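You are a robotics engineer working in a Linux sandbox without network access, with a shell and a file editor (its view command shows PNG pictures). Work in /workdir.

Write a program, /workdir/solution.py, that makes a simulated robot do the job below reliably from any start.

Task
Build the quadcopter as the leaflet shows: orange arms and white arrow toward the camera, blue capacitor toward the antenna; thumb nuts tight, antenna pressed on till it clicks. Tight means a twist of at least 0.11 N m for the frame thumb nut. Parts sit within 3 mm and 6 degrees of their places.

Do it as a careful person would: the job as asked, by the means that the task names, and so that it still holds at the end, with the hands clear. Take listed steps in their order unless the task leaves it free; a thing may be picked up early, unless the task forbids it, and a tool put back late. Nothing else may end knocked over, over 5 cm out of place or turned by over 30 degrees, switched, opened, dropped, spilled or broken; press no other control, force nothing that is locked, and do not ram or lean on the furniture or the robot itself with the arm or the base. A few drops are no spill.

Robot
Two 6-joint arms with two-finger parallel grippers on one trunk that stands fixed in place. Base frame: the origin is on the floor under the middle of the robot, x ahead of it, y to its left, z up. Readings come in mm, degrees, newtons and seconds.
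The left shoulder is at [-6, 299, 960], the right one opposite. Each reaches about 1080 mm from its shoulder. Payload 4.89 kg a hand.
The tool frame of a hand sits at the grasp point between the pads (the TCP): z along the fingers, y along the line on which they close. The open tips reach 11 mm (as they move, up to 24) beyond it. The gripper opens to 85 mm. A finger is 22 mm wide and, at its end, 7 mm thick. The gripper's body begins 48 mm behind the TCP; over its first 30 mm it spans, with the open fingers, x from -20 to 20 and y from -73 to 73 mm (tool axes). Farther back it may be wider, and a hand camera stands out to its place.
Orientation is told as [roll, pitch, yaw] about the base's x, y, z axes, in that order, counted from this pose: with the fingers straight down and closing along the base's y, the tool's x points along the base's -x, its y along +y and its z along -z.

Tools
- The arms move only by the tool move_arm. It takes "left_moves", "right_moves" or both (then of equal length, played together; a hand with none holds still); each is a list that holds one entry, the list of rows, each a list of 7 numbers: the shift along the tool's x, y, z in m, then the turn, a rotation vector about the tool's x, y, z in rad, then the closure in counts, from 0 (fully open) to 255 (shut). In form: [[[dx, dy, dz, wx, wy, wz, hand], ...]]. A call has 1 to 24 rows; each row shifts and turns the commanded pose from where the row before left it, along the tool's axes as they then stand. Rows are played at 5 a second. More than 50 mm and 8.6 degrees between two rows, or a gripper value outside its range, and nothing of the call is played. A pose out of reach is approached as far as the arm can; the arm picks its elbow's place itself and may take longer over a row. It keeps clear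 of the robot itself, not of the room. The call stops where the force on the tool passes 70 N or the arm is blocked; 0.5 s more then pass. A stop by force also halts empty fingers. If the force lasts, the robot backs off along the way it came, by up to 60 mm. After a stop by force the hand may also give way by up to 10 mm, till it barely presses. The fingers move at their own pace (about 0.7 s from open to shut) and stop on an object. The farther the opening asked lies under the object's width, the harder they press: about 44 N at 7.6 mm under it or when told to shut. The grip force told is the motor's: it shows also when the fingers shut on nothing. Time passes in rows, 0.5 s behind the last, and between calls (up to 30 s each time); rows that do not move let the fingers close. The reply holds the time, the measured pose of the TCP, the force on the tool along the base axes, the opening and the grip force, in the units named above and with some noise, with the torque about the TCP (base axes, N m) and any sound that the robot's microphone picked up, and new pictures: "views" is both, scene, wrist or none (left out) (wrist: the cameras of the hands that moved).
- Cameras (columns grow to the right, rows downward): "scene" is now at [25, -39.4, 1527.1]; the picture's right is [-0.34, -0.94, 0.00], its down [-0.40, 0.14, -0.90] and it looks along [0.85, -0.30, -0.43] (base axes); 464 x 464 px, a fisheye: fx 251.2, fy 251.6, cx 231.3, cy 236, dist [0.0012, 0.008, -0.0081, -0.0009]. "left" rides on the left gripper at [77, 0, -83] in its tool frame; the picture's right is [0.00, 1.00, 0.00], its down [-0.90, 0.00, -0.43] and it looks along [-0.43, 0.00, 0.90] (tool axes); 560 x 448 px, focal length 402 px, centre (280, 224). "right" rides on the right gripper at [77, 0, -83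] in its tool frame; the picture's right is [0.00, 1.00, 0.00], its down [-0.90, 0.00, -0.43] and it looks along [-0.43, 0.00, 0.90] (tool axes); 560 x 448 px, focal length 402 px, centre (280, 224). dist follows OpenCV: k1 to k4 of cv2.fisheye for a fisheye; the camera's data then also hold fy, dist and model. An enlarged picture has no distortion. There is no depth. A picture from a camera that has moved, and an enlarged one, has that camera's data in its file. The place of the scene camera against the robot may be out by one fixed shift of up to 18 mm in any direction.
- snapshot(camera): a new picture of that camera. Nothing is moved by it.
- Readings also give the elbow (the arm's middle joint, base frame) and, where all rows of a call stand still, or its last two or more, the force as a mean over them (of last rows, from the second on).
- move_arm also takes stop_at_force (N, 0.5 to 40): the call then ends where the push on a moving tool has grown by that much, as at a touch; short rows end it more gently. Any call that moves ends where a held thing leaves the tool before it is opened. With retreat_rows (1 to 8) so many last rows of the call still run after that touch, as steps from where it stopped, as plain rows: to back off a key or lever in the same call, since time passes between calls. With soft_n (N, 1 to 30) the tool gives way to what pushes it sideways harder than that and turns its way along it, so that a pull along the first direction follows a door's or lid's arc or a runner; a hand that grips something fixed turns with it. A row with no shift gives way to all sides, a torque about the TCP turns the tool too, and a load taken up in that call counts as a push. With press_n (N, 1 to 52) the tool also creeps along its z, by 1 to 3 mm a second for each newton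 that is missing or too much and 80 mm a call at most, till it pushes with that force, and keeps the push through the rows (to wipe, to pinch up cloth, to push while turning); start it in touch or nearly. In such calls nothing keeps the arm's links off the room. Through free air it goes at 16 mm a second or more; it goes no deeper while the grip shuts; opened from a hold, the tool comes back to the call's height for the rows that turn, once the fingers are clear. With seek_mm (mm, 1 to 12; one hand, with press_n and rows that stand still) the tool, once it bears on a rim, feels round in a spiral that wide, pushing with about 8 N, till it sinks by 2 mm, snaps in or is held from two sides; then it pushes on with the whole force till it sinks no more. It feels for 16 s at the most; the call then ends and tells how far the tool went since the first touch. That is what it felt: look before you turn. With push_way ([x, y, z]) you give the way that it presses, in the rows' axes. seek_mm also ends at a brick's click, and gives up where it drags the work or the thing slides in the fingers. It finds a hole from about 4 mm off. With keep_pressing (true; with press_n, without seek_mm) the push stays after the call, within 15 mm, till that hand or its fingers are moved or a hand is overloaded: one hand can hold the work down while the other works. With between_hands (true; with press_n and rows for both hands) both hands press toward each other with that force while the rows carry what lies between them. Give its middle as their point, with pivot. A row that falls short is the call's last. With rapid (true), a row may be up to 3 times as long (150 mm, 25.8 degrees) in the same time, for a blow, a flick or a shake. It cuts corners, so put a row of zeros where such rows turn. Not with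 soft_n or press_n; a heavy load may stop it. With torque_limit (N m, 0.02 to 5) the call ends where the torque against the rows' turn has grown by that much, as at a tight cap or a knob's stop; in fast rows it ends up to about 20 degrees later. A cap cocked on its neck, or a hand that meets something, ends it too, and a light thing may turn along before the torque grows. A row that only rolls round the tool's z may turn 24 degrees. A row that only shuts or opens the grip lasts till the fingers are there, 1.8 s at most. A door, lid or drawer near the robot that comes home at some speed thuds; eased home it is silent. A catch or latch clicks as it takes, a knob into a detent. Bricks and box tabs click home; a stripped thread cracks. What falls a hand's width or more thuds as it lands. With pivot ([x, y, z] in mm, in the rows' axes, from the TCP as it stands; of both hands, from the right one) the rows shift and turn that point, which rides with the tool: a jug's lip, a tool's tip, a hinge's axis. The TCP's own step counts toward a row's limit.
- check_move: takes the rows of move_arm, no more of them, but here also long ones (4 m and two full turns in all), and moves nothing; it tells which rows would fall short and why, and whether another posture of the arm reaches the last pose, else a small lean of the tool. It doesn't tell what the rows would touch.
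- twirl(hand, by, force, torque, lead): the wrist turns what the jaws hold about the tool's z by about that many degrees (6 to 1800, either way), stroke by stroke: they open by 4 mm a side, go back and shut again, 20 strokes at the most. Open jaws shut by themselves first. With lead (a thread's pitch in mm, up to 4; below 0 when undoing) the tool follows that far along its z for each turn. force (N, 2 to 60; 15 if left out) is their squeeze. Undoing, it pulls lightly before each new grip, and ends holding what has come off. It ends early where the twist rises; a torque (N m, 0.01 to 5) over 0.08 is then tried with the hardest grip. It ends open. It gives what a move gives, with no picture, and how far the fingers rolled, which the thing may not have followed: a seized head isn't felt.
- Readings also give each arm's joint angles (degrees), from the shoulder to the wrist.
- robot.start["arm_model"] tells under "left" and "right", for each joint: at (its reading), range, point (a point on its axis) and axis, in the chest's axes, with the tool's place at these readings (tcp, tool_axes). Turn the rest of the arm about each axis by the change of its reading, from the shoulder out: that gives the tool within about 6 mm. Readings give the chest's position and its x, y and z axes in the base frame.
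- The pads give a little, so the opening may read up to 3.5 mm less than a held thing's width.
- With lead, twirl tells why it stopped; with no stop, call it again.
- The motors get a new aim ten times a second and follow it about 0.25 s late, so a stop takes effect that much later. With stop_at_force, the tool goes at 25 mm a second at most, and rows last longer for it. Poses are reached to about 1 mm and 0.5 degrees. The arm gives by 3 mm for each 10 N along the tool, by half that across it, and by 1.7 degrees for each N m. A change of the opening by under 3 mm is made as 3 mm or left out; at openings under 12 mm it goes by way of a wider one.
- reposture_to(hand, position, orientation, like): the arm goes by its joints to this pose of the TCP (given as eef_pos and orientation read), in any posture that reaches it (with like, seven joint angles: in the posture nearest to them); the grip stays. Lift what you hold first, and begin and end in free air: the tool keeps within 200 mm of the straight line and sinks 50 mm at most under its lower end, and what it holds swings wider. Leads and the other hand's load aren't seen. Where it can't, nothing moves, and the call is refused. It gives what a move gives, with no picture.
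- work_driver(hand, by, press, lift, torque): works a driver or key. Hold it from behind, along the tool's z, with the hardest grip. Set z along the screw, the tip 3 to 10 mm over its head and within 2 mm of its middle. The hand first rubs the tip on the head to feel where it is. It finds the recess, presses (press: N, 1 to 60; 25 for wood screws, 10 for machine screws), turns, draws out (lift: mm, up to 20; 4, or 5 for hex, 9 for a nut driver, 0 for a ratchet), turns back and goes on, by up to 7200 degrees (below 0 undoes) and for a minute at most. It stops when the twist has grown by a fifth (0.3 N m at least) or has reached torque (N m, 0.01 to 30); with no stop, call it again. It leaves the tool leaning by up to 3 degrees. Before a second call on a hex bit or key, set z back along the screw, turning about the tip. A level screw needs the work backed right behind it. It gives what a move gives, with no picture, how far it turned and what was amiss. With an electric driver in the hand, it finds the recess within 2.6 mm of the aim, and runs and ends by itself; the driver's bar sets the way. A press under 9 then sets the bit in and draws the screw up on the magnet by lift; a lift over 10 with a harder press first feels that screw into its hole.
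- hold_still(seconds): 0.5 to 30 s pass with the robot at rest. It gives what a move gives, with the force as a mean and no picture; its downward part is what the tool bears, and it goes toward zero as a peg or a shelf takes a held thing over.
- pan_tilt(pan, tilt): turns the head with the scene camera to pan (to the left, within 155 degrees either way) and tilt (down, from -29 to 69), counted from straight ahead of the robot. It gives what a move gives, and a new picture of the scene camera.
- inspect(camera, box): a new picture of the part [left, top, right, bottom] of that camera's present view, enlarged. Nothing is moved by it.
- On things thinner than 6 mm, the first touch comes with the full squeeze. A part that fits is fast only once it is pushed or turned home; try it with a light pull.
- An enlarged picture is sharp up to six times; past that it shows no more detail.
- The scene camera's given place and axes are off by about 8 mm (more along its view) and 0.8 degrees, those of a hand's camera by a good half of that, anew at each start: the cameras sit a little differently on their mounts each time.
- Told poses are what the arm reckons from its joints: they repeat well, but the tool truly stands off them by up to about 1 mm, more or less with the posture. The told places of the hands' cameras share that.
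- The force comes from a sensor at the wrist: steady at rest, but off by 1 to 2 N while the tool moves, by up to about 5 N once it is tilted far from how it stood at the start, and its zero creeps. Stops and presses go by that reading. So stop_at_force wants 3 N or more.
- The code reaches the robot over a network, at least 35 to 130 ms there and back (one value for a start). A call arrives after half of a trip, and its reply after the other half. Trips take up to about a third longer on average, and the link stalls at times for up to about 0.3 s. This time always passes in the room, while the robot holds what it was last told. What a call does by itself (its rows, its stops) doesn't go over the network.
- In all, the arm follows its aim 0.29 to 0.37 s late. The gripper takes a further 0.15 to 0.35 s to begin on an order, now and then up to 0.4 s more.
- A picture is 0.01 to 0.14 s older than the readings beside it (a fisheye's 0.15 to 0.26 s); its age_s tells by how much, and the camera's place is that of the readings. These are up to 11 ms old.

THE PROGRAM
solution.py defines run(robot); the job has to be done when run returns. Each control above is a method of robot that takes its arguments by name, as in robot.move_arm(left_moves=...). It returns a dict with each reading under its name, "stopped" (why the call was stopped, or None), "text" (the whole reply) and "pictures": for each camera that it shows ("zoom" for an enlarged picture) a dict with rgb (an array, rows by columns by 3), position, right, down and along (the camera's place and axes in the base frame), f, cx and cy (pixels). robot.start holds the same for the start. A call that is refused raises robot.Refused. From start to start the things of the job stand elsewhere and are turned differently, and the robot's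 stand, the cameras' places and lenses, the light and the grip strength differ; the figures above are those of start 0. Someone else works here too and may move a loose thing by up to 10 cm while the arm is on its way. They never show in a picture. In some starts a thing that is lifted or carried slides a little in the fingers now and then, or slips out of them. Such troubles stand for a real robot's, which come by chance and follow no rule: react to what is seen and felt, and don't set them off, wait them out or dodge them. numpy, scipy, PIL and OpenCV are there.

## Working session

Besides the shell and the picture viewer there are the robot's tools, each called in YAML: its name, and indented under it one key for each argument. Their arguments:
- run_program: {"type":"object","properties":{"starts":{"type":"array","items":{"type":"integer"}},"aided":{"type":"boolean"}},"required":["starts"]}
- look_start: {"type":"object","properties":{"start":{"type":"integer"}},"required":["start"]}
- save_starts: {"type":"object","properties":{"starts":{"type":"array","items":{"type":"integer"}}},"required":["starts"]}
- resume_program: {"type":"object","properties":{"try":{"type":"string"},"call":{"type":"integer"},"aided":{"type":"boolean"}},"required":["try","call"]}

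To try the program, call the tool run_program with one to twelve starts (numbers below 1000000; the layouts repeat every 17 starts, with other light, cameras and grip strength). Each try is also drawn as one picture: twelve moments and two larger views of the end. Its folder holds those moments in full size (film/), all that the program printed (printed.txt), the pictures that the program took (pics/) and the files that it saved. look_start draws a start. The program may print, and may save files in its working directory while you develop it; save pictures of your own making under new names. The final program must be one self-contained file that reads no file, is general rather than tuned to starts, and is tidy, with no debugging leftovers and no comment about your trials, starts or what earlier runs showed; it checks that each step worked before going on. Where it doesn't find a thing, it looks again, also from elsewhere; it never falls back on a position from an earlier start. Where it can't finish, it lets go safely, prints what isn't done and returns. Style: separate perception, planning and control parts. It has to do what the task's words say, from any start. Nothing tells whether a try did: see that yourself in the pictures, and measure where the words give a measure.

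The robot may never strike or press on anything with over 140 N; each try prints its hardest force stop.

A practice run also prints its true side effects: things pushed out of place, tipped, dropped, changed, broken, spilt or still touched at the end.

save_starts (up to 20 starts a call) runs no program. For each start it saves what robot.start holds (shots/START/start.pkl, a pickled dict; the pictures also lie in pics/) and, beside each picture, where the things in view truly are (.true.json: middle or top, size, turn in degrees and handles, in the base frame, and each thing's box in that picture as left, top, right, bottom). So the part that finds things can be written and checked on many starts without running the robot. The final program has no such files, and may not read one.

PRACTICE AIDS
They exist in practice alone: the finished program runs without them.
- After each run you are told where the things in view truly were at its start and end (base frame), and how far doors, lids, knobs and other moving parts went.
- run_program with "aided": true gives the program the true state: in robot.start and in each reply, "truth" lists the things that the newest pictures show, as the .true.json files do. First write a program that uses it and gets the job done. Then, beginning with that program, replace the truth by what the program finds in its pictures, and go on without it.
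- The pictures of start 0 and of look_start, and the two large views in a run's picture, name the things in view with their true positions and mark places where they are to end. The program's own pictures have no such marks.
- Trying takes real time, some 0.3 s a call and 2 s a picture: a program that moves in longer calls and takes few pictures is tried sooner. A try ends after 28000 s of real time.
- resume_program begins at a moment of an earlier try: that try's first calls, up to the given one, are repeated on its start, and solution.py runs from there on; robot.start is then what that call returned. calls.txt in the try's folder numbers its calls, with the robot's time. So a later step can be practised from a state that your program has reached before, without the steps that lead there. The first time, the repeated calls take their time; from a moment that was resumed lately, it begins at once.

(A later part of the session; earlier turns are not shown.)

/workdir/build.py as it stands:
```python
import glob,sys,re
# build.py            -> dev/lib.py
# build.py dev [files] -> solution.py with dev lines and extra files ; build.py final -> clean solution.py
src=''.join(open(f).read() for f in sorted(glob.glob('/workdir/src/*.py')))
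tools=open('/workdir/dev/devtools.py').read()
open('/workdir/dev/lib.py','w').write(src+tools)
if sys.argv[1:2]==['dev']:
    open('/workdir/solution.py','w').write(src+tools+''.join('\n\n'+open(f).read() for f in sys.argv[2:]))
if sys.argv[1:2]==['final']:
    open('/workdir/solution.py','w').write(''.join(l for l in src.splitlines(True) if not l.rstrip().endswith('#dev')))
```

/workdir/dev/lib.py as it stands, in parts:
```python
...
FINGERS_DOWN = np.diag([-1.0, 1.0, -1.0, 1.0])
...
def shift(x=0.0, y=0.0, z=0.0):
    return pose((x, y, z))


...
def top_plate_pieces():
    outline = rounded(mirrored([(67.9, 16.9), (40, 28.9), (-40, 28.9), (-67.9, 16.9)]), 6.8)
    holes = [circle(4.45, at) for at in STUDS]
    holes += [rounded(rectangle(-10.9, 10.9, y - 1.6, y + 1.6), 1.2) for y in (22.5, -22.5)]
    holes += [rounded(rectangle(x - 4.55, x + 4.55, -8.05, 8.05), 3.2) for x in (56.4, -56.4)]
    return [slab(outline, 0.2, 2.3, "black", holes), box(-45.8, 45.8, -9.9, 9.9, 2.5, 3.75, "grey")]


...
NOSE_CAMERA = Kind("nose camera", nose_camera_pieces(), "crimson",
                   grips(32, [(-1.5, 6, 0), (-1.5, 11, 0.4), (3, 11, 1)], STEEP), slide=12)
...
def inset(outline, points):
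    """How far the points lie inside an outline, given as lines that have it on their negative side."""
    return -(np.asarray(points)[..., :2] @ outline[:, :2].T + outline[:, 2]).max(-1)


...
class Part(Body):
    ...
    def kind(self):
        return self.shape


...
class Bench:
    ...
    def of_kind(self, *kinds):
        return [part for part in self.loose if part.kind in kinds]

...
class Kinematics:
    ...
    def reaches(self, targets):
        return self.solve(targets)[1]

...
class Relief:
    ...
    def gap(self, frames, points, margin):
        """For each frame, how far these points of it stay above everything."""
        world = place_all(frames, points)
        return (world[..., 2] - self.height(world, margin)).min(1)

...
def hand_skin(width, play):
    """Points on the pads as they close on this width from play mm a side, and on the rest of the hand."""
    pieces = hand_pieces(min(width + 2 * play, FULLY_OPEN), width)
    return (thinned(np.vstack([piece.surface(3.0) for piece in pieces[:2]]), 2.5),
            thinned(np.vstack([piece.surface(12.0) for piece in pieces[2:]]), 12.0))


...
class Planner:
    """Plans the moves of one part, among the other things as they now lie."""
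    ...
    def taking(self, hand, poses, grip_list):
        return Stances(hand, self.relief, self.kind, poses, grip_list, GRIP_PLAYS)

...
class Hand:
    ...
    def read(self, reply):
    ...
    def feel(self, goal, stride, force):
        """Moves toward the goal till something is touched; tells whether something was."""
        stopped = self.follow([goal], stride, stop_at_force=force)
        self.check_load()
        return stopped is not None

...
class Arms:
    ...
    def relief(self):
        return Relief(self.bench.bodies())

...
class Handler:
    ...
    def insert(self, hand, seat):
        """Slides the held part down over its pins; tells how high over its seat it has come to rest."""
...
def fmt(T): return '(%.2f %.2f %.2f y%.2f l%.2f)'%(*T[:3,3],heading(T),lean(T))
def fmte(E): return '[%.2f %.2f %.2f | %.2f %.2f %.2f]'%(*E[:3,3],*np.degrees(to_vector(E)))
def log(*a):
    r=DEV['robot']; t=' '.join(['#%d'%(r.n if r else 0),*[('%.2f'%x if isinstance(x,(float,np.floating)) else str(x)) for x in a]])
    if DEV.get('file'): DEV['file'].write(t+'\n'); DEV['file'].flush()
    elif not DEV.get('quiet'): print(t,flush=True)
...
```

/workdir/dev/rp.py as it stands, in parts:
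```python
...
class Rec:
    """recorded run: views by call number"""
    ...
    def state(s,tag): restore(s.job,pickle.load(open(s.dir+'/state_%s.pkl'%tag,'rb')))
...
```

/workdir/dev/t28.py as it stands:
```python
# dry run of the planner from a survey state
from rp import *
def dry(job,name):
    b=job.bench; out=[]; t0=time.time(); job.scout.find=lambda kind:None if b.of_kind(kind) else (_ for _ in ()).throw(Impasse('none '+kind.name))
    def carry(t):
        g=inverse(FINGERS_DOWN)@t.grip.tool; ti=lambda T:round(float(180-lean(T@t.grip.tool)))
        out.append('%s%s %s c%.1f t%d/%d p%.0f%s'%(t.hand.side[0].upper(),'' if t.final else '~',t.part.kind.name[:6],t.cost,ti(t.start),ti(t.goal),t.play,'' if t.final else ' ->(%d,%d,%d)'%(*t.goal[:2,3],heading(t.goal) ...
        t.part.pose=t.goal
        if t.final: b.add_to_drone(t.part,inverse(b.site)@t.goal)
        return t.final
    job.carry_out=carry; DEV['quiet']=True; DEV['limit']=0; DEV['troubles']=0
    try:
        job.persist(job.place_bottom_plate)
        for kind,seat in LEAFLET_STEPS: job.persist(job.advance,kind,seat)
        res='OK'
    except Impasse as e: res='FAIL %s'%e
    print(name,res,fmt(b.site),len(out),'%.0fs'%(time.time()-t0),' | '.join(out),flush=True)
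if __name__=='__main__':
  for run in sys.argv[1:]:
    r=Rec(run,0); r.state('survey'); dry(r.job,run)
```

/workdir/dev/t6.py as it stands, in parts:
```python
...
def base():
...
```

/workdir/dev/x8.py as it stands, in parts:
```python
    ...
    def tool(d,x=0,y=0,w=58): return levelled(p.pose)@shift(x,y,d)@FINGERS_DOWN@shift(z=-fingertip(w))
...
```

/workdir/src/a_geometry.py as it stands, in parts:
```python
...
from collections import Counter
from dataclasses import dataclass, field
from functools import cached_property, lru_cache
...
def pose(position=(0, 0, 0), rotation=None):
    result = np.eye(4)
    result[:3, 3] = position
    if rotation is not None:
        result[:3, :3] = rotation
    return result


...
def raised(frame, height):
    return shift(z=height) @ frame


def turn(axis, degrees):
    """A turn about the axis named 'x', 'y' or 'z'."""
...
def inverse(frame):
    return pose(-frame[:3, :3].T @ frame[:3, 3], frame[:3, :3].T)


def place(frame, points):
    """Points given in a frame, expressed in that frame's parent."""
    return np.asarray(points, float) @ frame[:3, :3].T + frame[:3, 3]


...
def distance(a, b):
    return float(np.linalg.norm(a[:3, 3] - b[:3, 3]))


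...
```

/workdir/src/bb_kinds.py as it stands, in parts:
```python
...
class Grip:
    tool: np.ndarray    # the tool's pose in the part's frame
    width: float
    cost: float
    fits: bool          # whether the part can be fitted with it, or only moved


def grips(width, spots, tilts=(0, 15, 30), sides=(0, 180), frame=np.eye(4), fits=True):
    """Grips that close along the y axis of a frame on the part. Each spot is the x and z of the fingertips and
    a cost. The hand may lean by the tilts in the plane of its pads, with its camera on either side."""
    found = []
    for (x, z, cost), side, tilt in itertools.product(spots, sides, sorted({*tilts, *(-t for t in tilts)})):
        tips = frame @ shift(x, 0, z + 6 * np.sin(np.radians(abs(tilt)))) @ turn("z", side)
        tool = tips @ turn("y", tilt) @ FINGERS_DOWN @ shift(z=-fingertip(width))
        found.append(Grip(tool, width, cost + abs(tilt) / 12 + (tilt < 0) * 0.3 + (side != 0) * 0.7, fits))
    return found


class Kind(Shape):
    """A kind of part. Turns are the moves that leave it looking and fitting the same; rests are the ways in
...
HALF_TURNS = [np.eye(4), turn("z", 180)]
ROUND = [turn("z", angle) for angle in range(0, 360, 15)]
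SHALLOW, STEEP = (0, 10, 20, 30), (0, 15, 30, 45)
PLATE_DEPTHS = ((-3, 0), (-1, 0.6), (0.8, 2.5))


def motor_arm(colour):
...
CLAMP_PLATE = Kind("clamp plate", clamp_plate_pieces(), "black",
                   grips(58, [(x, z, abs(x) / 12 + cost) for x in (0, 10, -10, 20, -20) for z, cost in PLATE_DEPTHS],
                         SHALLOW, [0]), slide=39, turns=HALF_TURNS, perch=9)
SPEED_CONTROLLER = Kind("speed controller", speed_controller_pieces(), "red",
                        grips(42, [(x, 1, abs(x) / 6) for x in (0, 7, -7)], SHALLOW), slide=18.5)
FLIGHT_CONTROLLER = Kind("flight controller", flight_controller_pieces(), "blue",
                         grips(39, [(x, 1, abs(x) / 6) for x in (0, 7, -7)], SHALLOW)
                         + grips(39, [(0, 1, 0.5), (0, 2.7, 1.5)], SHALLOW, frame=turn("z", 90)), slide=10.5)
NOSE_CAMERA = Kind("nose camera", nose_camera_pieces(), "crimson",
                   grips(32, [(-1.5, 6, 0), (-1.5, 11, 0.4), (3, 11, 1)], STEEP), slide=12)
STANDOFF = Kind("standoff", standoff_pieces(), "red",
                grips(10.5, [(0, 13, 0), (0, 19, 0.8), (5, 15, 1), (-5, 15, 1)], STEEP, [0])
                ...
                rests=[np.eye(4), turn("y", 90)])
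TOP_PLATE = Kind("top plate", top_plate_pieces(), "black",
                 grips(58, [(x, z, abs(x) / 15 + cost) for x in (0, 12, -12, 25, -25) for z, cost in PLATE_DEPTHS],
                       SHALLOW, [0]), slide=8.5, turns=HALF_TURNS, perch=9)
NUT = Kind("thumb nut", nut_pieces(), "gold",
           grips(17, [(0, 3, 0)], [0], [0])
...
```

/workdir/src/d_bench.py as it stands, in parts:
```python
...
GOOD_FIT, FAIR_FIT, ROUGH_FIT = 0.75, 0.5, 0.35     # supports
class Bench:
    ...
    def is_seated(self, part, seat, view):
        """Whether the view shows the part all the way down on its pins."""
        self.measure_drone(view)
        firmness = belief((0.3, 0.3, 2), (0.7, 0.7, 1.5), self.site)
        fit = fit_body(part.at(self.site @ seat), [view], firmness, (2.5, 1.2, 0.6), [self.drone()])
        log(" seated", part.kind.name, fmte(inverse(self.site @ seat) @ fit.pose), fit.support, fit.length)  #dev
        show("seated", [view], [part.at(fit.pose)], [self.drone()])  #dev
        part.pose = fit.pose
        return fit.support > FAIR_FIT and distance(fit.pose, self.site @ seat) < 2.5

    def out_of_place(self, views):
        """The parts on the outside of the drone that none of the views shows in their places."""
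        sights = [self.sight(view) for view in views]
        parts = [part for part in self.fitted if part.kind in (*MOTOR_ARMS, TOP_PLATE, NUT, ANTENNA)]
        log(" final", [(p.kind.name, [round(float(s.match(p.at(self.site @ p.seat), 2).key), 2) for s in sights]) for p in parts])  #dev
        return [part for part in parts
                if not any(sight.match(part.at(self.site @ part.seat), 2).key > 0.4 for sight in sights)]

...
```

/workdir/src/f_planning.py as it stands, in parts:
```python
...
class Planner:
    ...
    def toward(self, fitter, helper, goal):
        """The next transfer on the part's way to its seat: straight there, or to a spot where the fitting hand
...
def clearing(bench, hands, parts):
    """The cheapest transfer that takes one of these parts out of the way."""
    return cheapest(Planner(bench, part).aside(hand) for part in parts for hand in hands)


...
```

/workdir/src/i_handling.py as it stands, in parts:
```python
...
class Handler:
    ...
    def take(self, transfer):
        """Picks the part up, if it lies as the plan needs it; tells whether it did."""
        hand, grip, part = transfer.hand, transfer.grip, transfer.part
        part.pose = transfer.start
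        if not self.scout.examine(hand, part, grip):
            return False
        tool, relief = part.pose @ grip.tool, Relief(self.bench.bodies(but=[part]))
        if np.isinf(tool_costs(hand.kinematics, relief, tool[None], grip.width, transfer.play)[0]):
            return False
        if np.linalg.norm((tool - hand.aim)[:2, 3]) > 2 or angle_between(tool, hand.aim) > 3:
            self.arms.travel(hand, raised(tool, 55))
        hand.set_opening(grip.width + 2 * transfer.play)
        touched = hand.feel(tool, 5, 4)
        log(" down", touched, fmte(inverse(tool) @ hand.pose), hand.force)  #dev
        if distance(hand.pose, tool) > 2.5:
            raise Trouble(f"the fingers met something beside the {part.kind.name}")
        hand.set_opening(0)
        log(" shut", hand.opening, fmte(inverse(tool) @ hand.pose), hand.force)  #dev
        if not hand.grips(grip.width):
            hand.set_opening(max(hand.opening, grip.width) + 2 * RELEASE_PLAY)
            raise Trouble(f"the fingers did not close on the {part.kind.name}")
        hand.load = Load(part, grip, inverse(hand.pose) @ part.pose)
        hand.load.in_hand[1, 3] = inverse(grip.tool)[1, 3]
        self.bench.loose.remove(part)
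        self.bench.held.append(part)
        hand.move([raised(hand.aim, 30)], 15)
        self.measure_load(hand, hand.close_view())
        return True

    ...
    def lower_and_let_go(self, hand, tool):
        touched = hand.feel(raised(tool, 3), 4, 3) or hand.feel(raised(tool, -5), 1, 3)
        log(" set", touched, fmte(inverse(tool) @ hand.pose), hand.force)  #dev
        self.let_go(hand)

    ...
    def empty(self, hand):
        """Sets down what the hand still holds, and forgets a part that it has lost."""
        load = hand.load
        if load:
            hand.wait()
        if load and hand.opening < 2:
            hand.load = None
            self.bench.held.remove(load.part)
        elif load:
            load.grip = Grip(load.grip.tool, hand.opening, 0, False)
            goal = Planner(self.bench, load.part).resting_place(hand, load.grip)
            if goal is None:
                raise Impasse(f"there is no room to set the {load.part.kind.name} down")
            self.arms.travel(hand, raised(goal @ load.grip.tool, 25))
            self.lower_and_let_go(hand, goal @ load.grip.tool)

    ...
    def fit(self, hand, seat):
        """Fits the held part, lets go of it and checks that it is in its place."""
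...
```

```bash
cd /workdir; grep -n "TROUBLE\|NOT SEATED" runs/019_start[345]/log.txt | cut -c1-160; grep -v "measure\|cand" runs/019_start3/log.txt | grep -B14 -A22 "NOT SEATED" | cut -c1-200
```

```text
runs/019_start3/log.txt:149:#199 NOT SEATED
runs/019_start3/log.txt:150:#199 TROUBLE the teal motor arm has not gone home
runs/019_start3/log.txt:186:#256 TROUBLE the fingers did not close on the clamp plate
runs/019_start3/log.txt:198:#270 TROUBLE the fingers did not close on the clamp plate
runs/019_start3/log.txt:213:#286 TROUBLE there is no way to grip the clamp plate
runs/019_start3/log.txt:225:#301 TROUBLE the fingers did not close on the clamp plate
runs/019_start3/log.txt:235:#311 TROUBLE there is no way to grip the clamp plate
runs/019_start3/log.txt:247:#321 TROUBLE there is no way to grip the clamp plate
runs/019_start3/log.txt:250:#325 TROUBLE there is no way to grip the clamp plate
runs/019_start4/log.txt:141:#180 TROUBLE there is no way to grip the clamp plate
runs/019_start4/log.txt:144:#208 TROUBLE there is no way to grip the clamp plate
runs/019_start4/log.txt:147:#212 TROUBLE there is no way to grip the clamp plate
runs/019_start4/log.txt:150:#216 TROUBLE there is no way to grip the clamp plate
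runs/019_start4/log.txt:156:#220 TROUBLE there is no way to grip the clamp plate
runs/019_start4/log.txt:162:#224 TROUBLE there is no way to grip the clamp plate
runs/019_start4/log.txt:168:#228 TROUBLE there is no way to grip the clamp plate
runs/019_start4/log.txt:174:#232 TROUBLE there is no way to grip the clamp plate
runs/019_start5/log.txt:152:#201 TROUBLE there is no way to grip the clamp plate
runs/019_start5/log.txt:155:#229 TROUBLE there is no way to grip the clamp plate
runs/019_start5/log.txt:158:#233 TROUBLE there is no way to grip the clamp plate
runs/019_start5/log.txt:165:#243 TROUBLE there is no way to grip the clamp plate
runs/019_start5/log.txt:168:#247 TROUBLE there is no way to grip the clamp plate
runs/019_start5/log.txt:171:#251 TROUBLE there is no way to grip the clamp plate
runs/019_start5/log.txt:174:#255 TROUBLE there is no way to grip the clamp plate
runs/019_start5/log.txt:183:#269 TROUBLE the fingers did not close on the clamp plate
#174 === step 4 teal motor arm
#174 plan teal motor arm right True 6.10 (901.42 139.41 754.50 y-93.57 l0.27) (770.07 -232.11 751.03 y-134.18 l0.01) grip [-84.29 0.00 -22.29 | 0.00 30.00 0.00] 5.00
#180 examined teal motor arm (901.14 139.09 755.15 y-93.50 l0.05) 0.90 759.73
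#182  down False [0.41 -0.54 -0.15 | 0.04 -0.08 0.03] [-0.2 -0.2  0.9]
#183  shut 11.60 [0.75 -0.33 -1.11 | -0.01 0.02 -0.06] [0.3 0.5 2.9]
#185  held [-2.86 -0.03 2.47 | -0.17 2.33 0.31] 0.66 154.99
#185    slid? [-4.23 -0.01 0.25 | -0.24 1.31 0.29] 0.98 226.94
#187  drone (790.35 -200.12 740.00 y90.75 l0.02) 0.79 421.68
#187  held [-0.15 -0.12 0.10 | -0.10 0.17 0.01] 0.97 204.72
#191  hover drone [-0.28 0.35 0.03 | -0.01 -0.00 0.07] 0.75 285.27 part [0.19 0.08 -0.18 | 0.05 -0.17 -0.16] 0.90 118.90
#193    lined up 1 [-0.03 -0.35]
#196  insert teal motor arm 0 True at -1.59 [-0.67 -0.62 -0.61 | -0.02 0.66 0.06] [0.3 0.4 0.5]
#199  drone (790.05 -200.14 740.04 y90.67 l0.00) 0.71 310.81
#199  seated teal motor arm [-0.06 -0.38 -2.87 | 0.56 0.50 0.41] 0.85 191.62
#199 NOT SEATED
#199 TROUBLE the teal motor arm has not gone home
#203 plan teal motor arm right True 0.77 (769.19 -232.07 748.17 y-133.92 l0.76) (769.42 -232.38 751.04 y-134.33 l0.00) grip [-48.00 0.00 -21.58 | 0.00 0.00 0.00] 5.00
#209 examined teal motor arm (769.64 -231.83 751.73 y-134.04 l0.38) 0.79 412.73
#211  down False [-0.31 -0.44 0.23 | -0.39 0.02 -0.04] [ 0.  -0.2  0.2]
#212  shut 12.40 [-0.46 -0.30 0.13 | 0.01 0.32 -0.04] [ 0.1 -0.1  0. ]
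#214  held [-0.42 0.22 -0.00 | -0.02 0.11 -0.01] 0.96 109.10
#216  drone (790.05 -200.01 740.05 y90.67 l0.02) 0.72 266.21
#216  held [0.19 -0.11 -0.15 | 0.04 -0.31 0.18] 0.93 172.70
#220  hover drone [-0.25 -0.05 0.03 | 0.00 0.01 0.07] 0.77 311.35 part [-0.16 0.12 -0.04 | 0.00 0.01 -0.13] 0.90 128.92
#222    lined up 1 [-0.19  0.13]
#225  insert teal motor arm 0 True at 0.39 [-0.44 0.39 0.54 | 0.38 0.22 0.08] [ 0.5 -0.5  0.6]
#228  drone (790.39 -199.85 739.98 y90.77 l0.01) 0.80 343.34
#228  seated teal motor arm [-0.08 0.10 -0.46 | 0.26 -0.33 -0.06] 0.87 171.49
#228 === step 5 clamp plate
#228 plan thumb nut right False 2.42 (778.62 -437.89 744.27 y-119.40 l0.00) (740.00 -440.00 744.02 y-15.00 l0.00) grip [-5.10 0.00 -31.23 | 0.00 12.00 0.00] 5.00
#234 examined thumb nut (778.58 -437.86 743.94 y-121.95 l0.01) 0.92 135.73
#236  down False [0.01 -0.51 -0.40 | -0.03 0.10 0.15] [0.2 0.  0.3]
#237  shut 18.00 [0.01 -0.51 -0.40 | -0.03 0.10 0.15] [0.2 0.1 0.2]
#239  held [-0.73 0.48 -0.03 | 0.11 0.01 -0.02] 0.89 59.69
#241  held [-0.04 -0.40 0.08 | -0.05 -0.01 -0.04] 0.91 49.96
#244  set True [-0.32 0.28 1.05 | -0.14 0.10 -0.01] [ 0.3 -0.2  0.7]
#246 plan clamp plate right True 5.39 (824.46 -436.80 751.90 y89.47 l11.58) (790.39 -199.85 755.98 y90.77 l0.01) grip [6.58 0.00 -21.23 | 0.00 10.00 0.00] 5.00
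```

```bash
cd /workdir; python3 - <<'E'
import re
def sub(f,a,b):
    s=open('src/'+f).read(); assert s.count(a)==1,(f,a,s.count(a)); open('src/'+f,'w').write(s.replace(a,b))
sub('bb_kinds.py','''    fits: bool          # whether the part can be fitted with it, or only moved

''','''    fits: bool          # whether the part can be fitted with it, or only moved
    plunge: float       # how much farther the fingers go down if they meet nothing

''')
sub('bb_kinds.py','''def grips(width, spots, tilts=(0, 15, 30), sides=(0, 180), frame=np.eye(4), fits=True):
    """Grips that close along the y axis of a frame on the part. Each spot is the x and z of the fingertips and
    a cost. The hand may lean by the tilts in the plane of its pads, with its camera on either side."""
''','''def grips(width, spots, tilts=(0, 15, 30), sides=(0, 180), frame=np.eye(4), fits=True, deepest=np.inf):
    """Grips that close along the y axis of a frame on the part. Each spot is the x and z of the fingertips and
    a cost. The hand may lean by the tilts in the plane of its pads, with its camera on either side.
    Thin parts need all the depth there is: beside them the fingers feel their way down to the deepest z."""
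''')
sub('bb_kinds.py','''        found.append(Grip(tool, width, cost + abs(tilt) / 12 + (tilt < 0) * 0.3 + (side != 0) * 0.7, fits))
''','''        awkward = abs(tilt) / 12 + (tilt < 0) * 0.3 + (side != 0) * 0.7
        found.append(Grip(tool, width, cost + awkward, fits, max(z - deepest, 0)))
''')
sub('bb_kinds.py','''PLATE_DEPTHS = ((-3, 0), (-1, 0.6), (0.8, 2.5))
''','')
sub('bb_kinds.py','''                   grips(58, [(x, z, abs(x) / 12 + cost) for x in (0, 10, -10, 20, -20) for z, cost in PLATE_DEPTHS],
                         SHALLOW, [0]), slide=39, turns=HALF_TURNS, perch=9)
''','''                   grips(33.5, [(13, 9, 0)], STEEP) + grips(33.5, [(13, 9, 0)], STEEP, frame=turn("z", 90), fits=False),
                   slide=39, turns=HALF_TURNS, perch=9)
''')
sub('bb_kinds.py','''grips(42, [(x, 1, abs(x) / 6) for x in (0, 7, -7)], SHALLOW), slide=18.5)''','''grips(42, BOARD_SPOTS, SHALLOW, deepest=-2), slide=18.5)''')
sub('bb_kinds.py','''                         grips(39, [(x, 1, abs(x) / 6) for x in (0, 7, -7)], SHALLOW)
                         + grips(39, [(0, 1, 0.5), (0, 2.7, 1.5)], SHALLOW, frame=turn("z", 90)), slide=10.5)
''','''                         grips(39, BOARD_SPOTS, SHALLOW, deepest=-2)
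                         + grips(39, BOARD_SPOTS, SHALLOW, frame=turn("z", 90), fits=False, deepest=-2), slide=10.5)
''')
sub('bb_kinds.py','''SHALLOW, STEEP = (0, 10, 20, 30), (0, 15, 30, 45)
''','''SHALLOW, STEEP = (0, 10, 20, 30), (0, 15, 30, 45)
BOARD_SPOTS = [(x, z, abs(x) / 6 + cost) for x in (0, 7, -7) for z, cost in ((1, 0), (3.2, 1))]
PLATE_SPOTS = [(x, z, abs(x) / 15 + cost) for x in (0, 12, -12, 25, -25) for z, cost in ((-3, 0), (0.9, 1), (3.2, 3))]
''')
sub('bb_kinds.py','''TOP_PLATE = Kind("top plate", top_plate_pieces(), "black",
                 grips(58, [(x, z, abs(x) / 15 + cost) for x in (0, 12, -12, 25, -25) for z, cost in PLATE_DEPTHS],
                       SHALLOW, [0]), slide=8.5, turns=HALF_TURNS, perch=9)
''','''TOP_PLATE = Kind("top plate", top_plate_pieces(), "black", grips(58, PLATE_SPOTS, SHALLOW, [0], deepest=-5),
                 slide=8.5, turns=HALF_TURNS, perch=9)
''')
sub('i_handling.py','''        touched = hand.feel(tool, 5, 4)
        log(" down", touched, fmte(inverse(tool) @ hand.pose), hand.force)  #dev
        if distance(hand.pose, tool) > 2.5:
''','''        if not hand.feel(raised(tool, 2 * bool(grip.plunge)), 5, 4) and grip.plunge:
            hand.feel(raised(tool, -grip.plunge), 1, 3)
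        log(" down", fmte(inverse(tool) @ hand.pose), hand.force)  #dev
        if hand.pose[2, 3] - tool[2, 3] > 2.5:
''')
sub('i_handling.py','''hand.feel(raised(tool, 3), 4, 3) or hand.feel(raised(tool, -5), 1, 3)''','''hand.feel(raised(tool, 3 + hand.load.grip.plunge), 4, 3) or hand.feel(raised(tool, -5), 1, 3)''')
sub('i_handling.py','''Grip(load.grip.tool, hand.opening, 0, False)''','''replace(load.grip, width=hand.opening)''')
sub('a_geometry.py','import dataclass, field','import dataclass, field, replace')
sub('d_bench.py','''        return fit.support > FAIR_FIT and distance(fit.pose, self.site @ seat) < 2.5
''','''        miss = (inverse(self.site @ seat) @ fit.pose)[:3, 3]
        return fit.support > FAIR_FIT and np.linalg.norm(miss[:2]) < 2 and abs(place(fit.pose, miss * 0)[2] - (self.site @ seat)[2, 3] + 1) < 3.5
''')
E
python3 - <<'E'
s=open('/workdir/src/d_bench.py').read()
a=s.index("        miss = (inverse(self.site @ seat)"); b=s.index("    def out_of_place")
s=s[:a]+'''        miss = (fit.pose - self.site @ seat)[:3, 3]
        return fit.support > FAIR_FIT and np.linalg.norm(miss[:2]) < 2 and miss[2] < 2.5

'''+s[b:]
open('/workdir/src/d_bench.py','w').write(s)
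E
python3 build.py; time python3 dev/t28.py 019_start2 019_start3 019_start4 019_start5 018_start1 018_start6 018_start7 018_start9
```

```text
019_start2 OK (790.00 -240.00 740.00 y90.00 l0.00) 23 31s R~ bottom c0.6 t0/0 p5 ->(790,-240,90) | R orange c1.8 t0/0 p5 | R orange c1.8 t14/15 p5 | R teal m c0.3 t1/0 p5 | R teal m c3.5 t29/30 p5 | R clamp  c0.3 t5/0 p5 | R speed  c0.4 t0/0 p5 | R~ flight c5.0 t0/0 p5 ->(860,-470,-59) | R flight c1.9 t0/0 p5 | R nose c c2.3 t0/0 p5 | R stando c1.3 t0/0 p5 | R stando c1.3 t0/0 p5 | R stando c2.0 t0/0 p5 | R stando c2.0 t0/0 p5 | R top pl c0.2 t2/0 p5 | R thumb  c0.0 t0/0 p5 | R thumb  c0.0 t0/0 p5 | R~ thumb  c4.0 t12/12 p5 ->(860,-455,-14) | R thumb  c0.0 t0/0 p5 | R~ thumb  c4.9 t12/12 p5 ->(740,-440,-14) | R thumb  c0.0 t0/0 p5 | L~ antenn c2.6 t0/0 p5 ->(740,-5,-14) | R antenn c0.0 t0/0 p5
019_start3 OK (790.00 -200.00 740.00 y90.00 l0.00) 24 31s R~ bottom c0.3 t0/0 p5 ->(790,-200,90) | R orange c2.5 t10/15 p5 | L~ orange c3.0 t1/5 p5 ->(691,-16,-45) | R orange c0.1 t5/0 p5 | R teal m c1.6 t15/15 p5 | R teal m c6.1 t29/30 p5 | R clamp  c0.3 t11/0 p5 | R speed  c0.6 t0/0 p5 | R~ flight c4.7 t0/0 p5 ->(860,-425,-45) | R flight c1.9 t0/0 p5 | L~ nose c c3.9 t0/0 p5 ->(705,-35,0) | R nose c c1.3 t0/0 p5 | R stando c1.3 t0/0 p5 | R stando c1.3 t0/0 p5 | R stando c2.2 t0/0 p5 | R stando c2.9 t15/15 p5 | R top pl c1.2 t1/0 p5 | R thumb  c0.0 t0/0 p5 | R thumb  c0.0 t0/0 p5 | R thumb  c0.1 t0/0 p5 | R~ thumb  c3.4 t0/0 p5 ->(740,-560,-30) | R thumb  c0.0 t0/0 p5 | L~ antenn c2.8 t0/0 p5 ->(710,-35,-30) | R antenn c0.0 t0/0 p5
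Trying again: there is no way to grip the nose camera.
019_start4 FAIL dev limit (790.00 -300.00 740.00 y90.00 l0.00) 9 8s R~ bottom c0.4 t0/0 p5 ->(790,-300,90) | R orange c0.6 t0/0 p5 | R orange c0.5 t0/0 p5 | R teal m c0.3 t0/0 p5 | R teal m c3.1 t30/30 p5 | R clamp  c0.3 t0/0 p5 | R speed  c0.4 t0/0 p5 | R~ flight c4.0 t0/0 p5 ->(845,-500,-59) | R flight c0.8 t0/0 p5
019_start5 OK (790.00 -290.00 740.00 y-90.00 l0.00) 23 27s R~ bottom c0.2 t0/0 p5 ->(790,-290,-90) | R orange c0.5 t0/0 p5 | R orange c1.3 t3/0 p5 | R teal m c0.6 t1/0 p5 | R~ teal m c5.5 t29/25 p5 ->(738,-142,-14) | R teal m c0.0 t5/0 p5 | R clamp  c0.3 t5/0 p5 | R speed  c0.6 t0/0 p5 | R~ flight c5.3 t0/0 p5 ->(845,-515,-59) | R flight c2.1 t0/0 p5 | R nose c c1.4 t0/0 p5 | R stando c1.3 t0/0 p5 | R stando c1.3 t0/0 p5 | R stando c2.0 t0/0 p5 | R stando c2.0 t0/0 p5 | R top pl c1.2 t1/0 p5 | R thumb  c0.0 t0/0 p5 | R thumb  c0.0 t0/0 p5 | R~ thumb  c3.5 t0/0 p5 ->(740,-605,-30) | R thumb  c0.0 t0/0 p5 | R~ thumb  c4.0 t12/12 p5 ->(845,-515,-14) | R thumb  c0.0 t0/0 p5 | R antenn c1.9 t15/15 p5
Trying again: there is no way to grip the orange motor arm.
018_start1 FAIL dev limit (890.00 -290.00 740.00 y90.00 l0.00) 2 29s R~ bottom c0.8 t0/0 p5 ->(890,-290,90) | R orange c1.0 t5/0 p5
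018_start6 OK (790.00 -190.00 740.00 y90.00 l0.00) 26 39s R~ bottom c0.3 t0/0 p5 ->(790,-190,90) | R orange c3.1 t25/30 p5 | R orange c3.1 t5/0 p5 | R teal m c1.6 t10/15 p5 | L~ teal m c3.6 t5/5 p5 ->(691,-35,0) | R teal m c0.4 t5/0 p5 | R clamp  c0.1 t0/0 p5 | R speed  c0.9 t0/0 p5 | R~ flight c6.3 t0/0 p5 ->(740,-410,-75) | R flight c2.1 t0/0 p5 | L~ nose c c6.1 t15/15 p5 ->(735,40,0) | R nose c c1.3 t0/0 p5 | R stando c1.4 t0/0 p5 | R stando c1.3 t0/0 p5 | R stando c2.1 t0/0 p5 | R stando c6.7 t45/45 p5 | R top pl c1.2 t0/0 p5 | R thumb  c0.0 t0/0 p5 | R~ thumb  c3.5 t0/0 p5 ->(860,-425,-14) | R thumb  c0.0 t0/0 p5 | R~ thumb  c3.7 t0/0 p5 ->(860,-395,-14) | R thumb  c0.0 t0/0 p5 | R~ thumb  c4.8 t0/0 p5 ->(815,-545,-14) | R thumb  c0.0 t0/0 p5 | L~ antenn c2.8 t0/0 p5 ->(710,-35,-30) | R antenn c0.0 t0/0 p5Traceback (most recent call last):
  File "/workdir/dev/t28.py", line 20, in <module>
    r=Rec(run,0); r.state('survey'); dry(r.job,run)
                  ~~~~~~~^^^^^^^^^^
  File "/workdir/dev/rp.py", line 26, in state
    def state(s,tag): restore(s.job,pickle.load(open(s.dir+'/state_%s.pkl'%tag,'rb')))
                                                ~~~~^^^^^^^^^^^^^^^^^^^^^^^^^^^^^^^^
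FileNotFoundError: [Errno 2] No such file or directory: '/workdir/runs/018_start7/state_survey.pkl'

real	2m46.402s
user	3m19.350s
sys	0m8.827s
```

```bash
cd /workdir; cat dev/draw.py; ls runs/018_start*/state*; python3 - <<'E'
import pickle,sys
sys.path.insert(0,'dev')
from lib import *
for r in ('019_start4','018_start1'):
    d=pickle.load(open('runs/%s/state_survey.pkl'%r,'rb'))
    print(r,[(n,fmt(T)) for n,T in d['fixtures']])
    for n,T in d['loose']: print('  ',n,fmt(T))
E
```

```text
import numpy as np,cv2,pickle,glob,time,json
from lib import *
DEV['save']=False
def tile(ims,out,cols=3,rot=True):
    ims=[i[::-1,::-1] if rot else i for i in ims]
    h=max(i.shape[0] for i in ims); w=max(i.shape[1] for i in ims); cols=min(cols,len(ims))
    W=np.zeros((h*((len(ims)+cols-1)//cols),w*cols,3),np.uint8)
    for k,i in enumerate(ims): W[k//cols*h:k//cols*h+i.shape[0],k%cols*w:k%cols*w+i.shape[1]]=i
    cv2.imwrite(out,W[...,::-1])
DOWN=FINGERS_DOWN
def toolpose(p,o): return pose(p,Rotation.from_euler('xyz',o,degrees=True).as_matrix())@DOWN
def replies(run,pics=True):
    f=open(glob.glob('/workdir/runs/%s*/replies.pkl'%run)[0],'rb'); out=[]
    while True:
        try: n,kw,r=pickle.load(f)
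        except Exception: return out
        if pics:
            for p in r['pictures'].values(): p['rgb']=cv2.imdecode(p['rgb'],1)
        out.append((n,kw,r))
runs/018_start1/state_end.pkl
runs/018_start1/state_survey.pkl
runs/018_start6/state_end.pkl
runs/018_start6/state_survey.pkl
019_start4 [('arm tray', '(810.75 35.09 739.98 y0.21 l0.11)'), ('plate tray', '(816.14 -588.46 740.07 y0.84 l0.03)'), ('leaflet', '(1014.63 -260.07 740.00 y-6.50 l0.00)')]
   orange motor arm (843.11 47.55 754.93 y-89.87 l0.00)
   teal motor arm (893.21 47.53 754.39 y-89.91 l0.26)
   teal motor arm (792.98 47.44 755.38 y-89.72 l0.19)
   orange motor arm (743.00 47.55 755.57 y-89.84 l0.25)
   bottom plate (850.72 -237.18 740.17 y109.46 l0.11)
   top plate (822.71 -691.42 753.39 y0.78 l0.60)
   clamp plate (837.92 -718.10 755.66 y43.36 l0.11)
   speed controller (838.88 -498.02 744.50 y-88.87 l0.04)
   flight controller (897.06 -495.01 744.14 y-89.10 l0.02)
   thumb nut (719.35 -473.57 744.12 y1.76 l0.01)
   thumb nut (745.05 -526.23 744.13 y0.23 l0.01)
   thumb nut (741.70 -571.38 744.23 y4.96 l0.00)
   antenna (854.71 127.56 743.91 y-0.89 l0.02)
   nose camera (991.51 110.42 739.87 y-108.28 l0.01)
   thumb nut (687.47 -675.97 740.15 y1.94 l0.00)
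   standoff (758.56 -485.16 744.04 y-2.28 l0.02)
   standoff (728.05 -654.80 744.05 y0.06 l0.00)
   standoff (996.51 -564.05 739.98 y-2.34 l0.00)
   standoff (692.58 -533.82 740.05 y-0.29 l0.01)
018_start1 [('arm tray', '(907.41 27.07 740.01 y2.46 l0.01)'), ('plate tray', '(911.00 -585.96 740.00 y-0.01 l0.00)'), ('leaflet', '(1088.34 -193.18 740.00 y-3.00 l0.00)')]
   orange motor arm (843.89 36.27 746.12 y-90.00 l5.20)
   orange motor arm (946.89 40.48 746.12 y-91.50 l5.20)
   teal motor arm (894.75 38.56 746.12 y-91.50 l5.20)
   teal motor arm (985.68 43.08 755.00 y-87.00 l0.00)
   bottom plate (921.37 -281.33 740.00 y169.50 l0.00)
   top plate (915.21 -690.01 752.80 y0.00 l0.00)
   clamp plate (916.61 -710.58 748.80 y42.00 l0.00)
   speed controller (934.83 -495.91 744.00 y-90.00 l0.00)
   flight controller (992.86 -493.89 744.00 y-90.00 l0.00)
   nose camera (836.51 88.57 744.00 y144.00 l0.00)
   thumb nut (841.13 -475.99 744.02 y0.00 l0.00)
   thumb nut (933.90 -619.52 744.02 y0.00 l0.00)
   thumb nut (898.85 -560.40 744.02 y0.00 l0.00)
   antenna (948.91 124.18 744.00 y0.00 l0.00)
   standoff (964.12 -586.41 744.00 y0.00 l0.00)
   standoff (826.82 -677.67 744.00 y0.00 l0.00)
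   standoff (784.22 -707.37 740.00 y0.00 l0.00)
   standoff (817.50 -439.83 740.00 y0.00 l0.00)
   thumb nut (1034.07 -549.03 740.02 y0.00 l0.00)
```

```bash
cd /workdir; cat dev/all17.py | head -30; cat dev/t27.py; ls runs/004_start1 runs/005_start12 shots 2>/dev/null | head -60; cat runs/019_start4/calls.txt | head -3; ls runs/019_start4 | grep -v "^o0"
```

```text
import sys,glob,cv2,numpy as np
name=sys.argv[1]; x0,x1,y0,y1=map(int,sys.argv[2:6]); cols=int(sys.argv[6])
ims=[]
for s in range(17):
    d=glob.glob('/workdir/runs/00[45]_start%d'%s)[0]
    i=cv2.imread(d+'/pics/'+name+'.png')[::-1,::-1][y0:y1,x0:x1].copy(); cv2.putText(i,str(s),(3,14),0,0.6,(0,255,255),2); ims.append(i)
h,w=ims[0].shape[:2]
W=np.zeros((h*((len(ims)+cols-1)//cols),w*cols,3),np.uint8)
for k,i in enumerate(ims): W[k//cols*h:k//cols*h+h,k%cols*w:k%cols*w+w]=i
cv2.imwrite(sys.argv[7],W)
from rp import *
for run in sys.argv[1:]:
    t0=time.time()
    r=Rec(run,200); vs=r.gains(); b=r.b; DEV['quiet']=True; b.map_out(vs); b.review(vs,(*MOTOR_ARMS,BOTTOM_PLATE))
    arms=b.of_kind(*MOTOR_ARMS); middle=np.mean([p.centre for p in arms],axis=0)-(40,0,0)
    for side,part in (('right',b.of_kind(BOTTOM_PLATE)[0]),('left',min(arms,key=lambda p:np.linalg.norm(p.centre-middle)))):
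        V=r.views(25,57,side,'inspect')
        for k in range(len(V)): s=b.calibrate(part,V[:k+1])
        print(side,fmte(V[0].eye.error),s,[round(float(v.error[2,3]),2) for v in V])
    DEV['quiet']=False; b.map_out(vs); b.review(vs); print(time.time()-t0)
    r.robot.truth=json.load(open(glob.glob('runs/00[45]_start%s/truth.json'%run.split('start')[1])[0]))+list(r.truths.values()); DEV['robot']=r.robot
    for p in b.loose: print(p.kind.name,truth_of(p))
    for n in [n for n,m in r.meta.items() if n>57 and m[1]=='snapshot']:
        b.review([r.view(n)])
    DEV['robot']=None
runs/004_start1:
calls.txt
film
film.png
pics
printed.txt
solution.py
truth.json

runs/005_start12:
calls.txt
film
film.png
pics
printed.txt
solution.py
truth.json

shots:
0
1
10
11
12
13
14
15
16
2
3
4
5
6
7
8
9
1 1.6 s move_arm
2 3.4 s move_arm
3 5.9 s move_arm
calls.txt
film
film.png
log.txt
pics
printed.txt
replies.pkl
shows.pkl
solution.py
state_1.pkl
state_2.pkl
state_3.pkl
state_4.pkl
state_5.pkl
state_survey.pkl
```

```bash
cd /workdir; python3 - <<'E'
def sub(f,a,b):
    s=open('src/'+f).read(); assert s.count(a)==1,(f,a,s.count(a)); open('src/'+f,'w').write(s.replace(a,b))
sub('bb_kinds.py','''grips(32, [(-1.5, 6, 0), (-1.5, 11, 0.4), (3, 11, 1)], STEEP), slide=12)''','''grips(32, [(-1.5, 6, 0), (-1.5, 11, 0.4), (3, 11, 1)], STEEP)
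                   + grips(28.5, [(0, 6, 2)], STEEP, frame=shift(4.2) @ turn("z", 90), fits=False), slide=12)''')
E
cat > dev/sub.py <<'E'
def sub(f,a,b):
    s=open('/workdir/src/'+f).read(); assert s.count(a)==1,(f,a,s.count(a)); open('/workdir/src/'+f,'w').write(s.replace(a,b))
def between(f,a,b,new):
    s=open('/workdir/src/'+f).read(); assert s.count(a)==1,(f,a,s.count(a)); i=s.index(a); j=s.index(b,i) if b else len(s); open('/workdir/src/'+f,'w').write(s[:i]+new+s[j:])
E
python3 build.py dev; time python3 dev/t28.py 019_start4
```

```text
Trying again: there is no way to grip the nose camera.
019_start4 FAIL dev limit (790.00 -300.00 740.00 y90.00 l0.00) 9 10s R~ bottom c0.4 t0/0 p5 ->(790,-300,90) | R orange c0.6 t0/0 p5 | R orange c0.5 t0/0 p5 | R teal m c0.3 t0/0 p5 | R teal m c3.1 t30/30 p5 | R clamp  c0.3 t0/0 p5 | R speed  c0.4 t0/0 p5 | R~ flight c4.0 t0/0 p5 ->(845,-500,-59) | R flight c0.8 t0/0 p5
real	0m10.426s
user	0m12.025s
sys	0m1.460s
```

```bash
cd /workdir; cat > dev/t29.py <<'E'
from rp import *
r=Rec('019_start4',0); r.state('survey'); b=r.b; b.site=shift(790,-300,740)@turn('z',90)
p=b.of_kind(NOSE_CAMERA)[0]; P=Planner(b,p); print(P.buried, inset(b.outline,p.centre))
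for h in r.job.arms.hands:
    print(h.side,h.kinematics.base,np.linalg.norm((p.centre-h.kinematics.base)[:2]))
    st=P.taking(h,p.pose,p.kind.grips)
    for g,c in zip(p.kind.grips,st.costs[0]):
        T=p.pose@g.tool
        if h.kinematics.reaches([T])[0]: print(g.width,fmte(inverse(FINGERS_DOWN)@g.tool),c,h.kinematics.reaches([raised(T,70)]),P.relief.gap(T[None],hand_skin(g.width,2.5)[0],2),P.relief.gap(T[None],hand_skin(g.width,2.5)[1],9))
k=r.job.arms.right.kinematics
for tilt in (0,10,15,20,30,45):
    print(tilt,[max(x for x in range(700,1300,5) if k.reaches([shift(k.base[0]+x,k.base[1],z)@turn('y',-tilt)@FINGERS_DOWN@shift(z=-24)])[0]) for z in (745,815)])
E
python3 dev/t29.py
```

```text
False 215.59852141802156
left [ 60.  419.9 959.8] 981.5878092600577
28.5 [-4.20 -16.87 -27.11 | -35.18 -35.18 -84.92] inf [ True] [2.33069534] [-79.33728059]
28.5 [-4.20 -11.93 -29.66 | -23.51 -23.51 -87.75] inf [ True] [3.36619824] [-45.18939113]
right [  60.  -420.1  959.8] 1068.848497826368
0 [905, 900]
10 [950, 945]
15 [970, 970]
20 [990, 990]
30 [1025, 1025]
45 [1060, 1065]
```

```bash
cd /workdir; python3 - <<'E'
import sys; sys.path.insert(0,'dev')
from sub import *
between('f_planning.py','''    for part, other in () if transfer else''','''def building_sites''','''    for part, other in itertools.product(parts, bench.loose):
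        near = min(np.linalg.norm(other.centre - spot) for spot in (part.centre, goal[:3, 3])) < other.kind.radius + 170
        if not transfer and near and other is not part and Planner(bench, part, [other]).toward(fitter, helper, goal):
            transfer = clearing(bench, (fitter, helper), [other])
    return transfer


''')
E
python3 build.py dev; time python3 dev/t28.py 019_start4
```

```text
019_start4 OK (790.00 -300.00 740.00 y90.00 l0.00) 23 27s R~ bottom c0.4 t0/0 p5 ->(790,-300,90) | R orange c0.6 t0/0 p5 | R orange c0.5 t0/0 p5 | R teal m c0.3 t0/0 p5 | R teal m c3.1 t30/30 p5 | R clamp  c0.3 t0/0 p5 | R speed  c0.4 t0/0 p5 | R~ flight c4.0 t0/0 p5 ->(845,-500,-59) | R flight c0.8 t0/0 p5 | L~ antenn c0.1 t0/0 p5 ->(800,130,-14) | L~ nose c c9.2 t30/30 p5 ->(737,-16,-59) | R nose c c1.5 t0/0 p5 | R stando c1.3 t0/0 p5 | R stando c1.3 t0/0 p5 | R stando c2.0 t0/0 p5 | R stando c3.0 t15/15 p5 | R top pl c1.2 t1/0 p5 | R thumb  c0.0 t0/0 p5 | R thumb  c0.0 t0/0 p5 | R thumb  c0.0 t0/0 p5 | R~ thumb  c4.3 t12/12 p5 ->(755,-500,-14) | R thumb  c0.0 t0/0 p5 | R antenn c1.6 t15/15 p5
real	0m27.177s
user	0m34.160s
sys	0m1.659s
```

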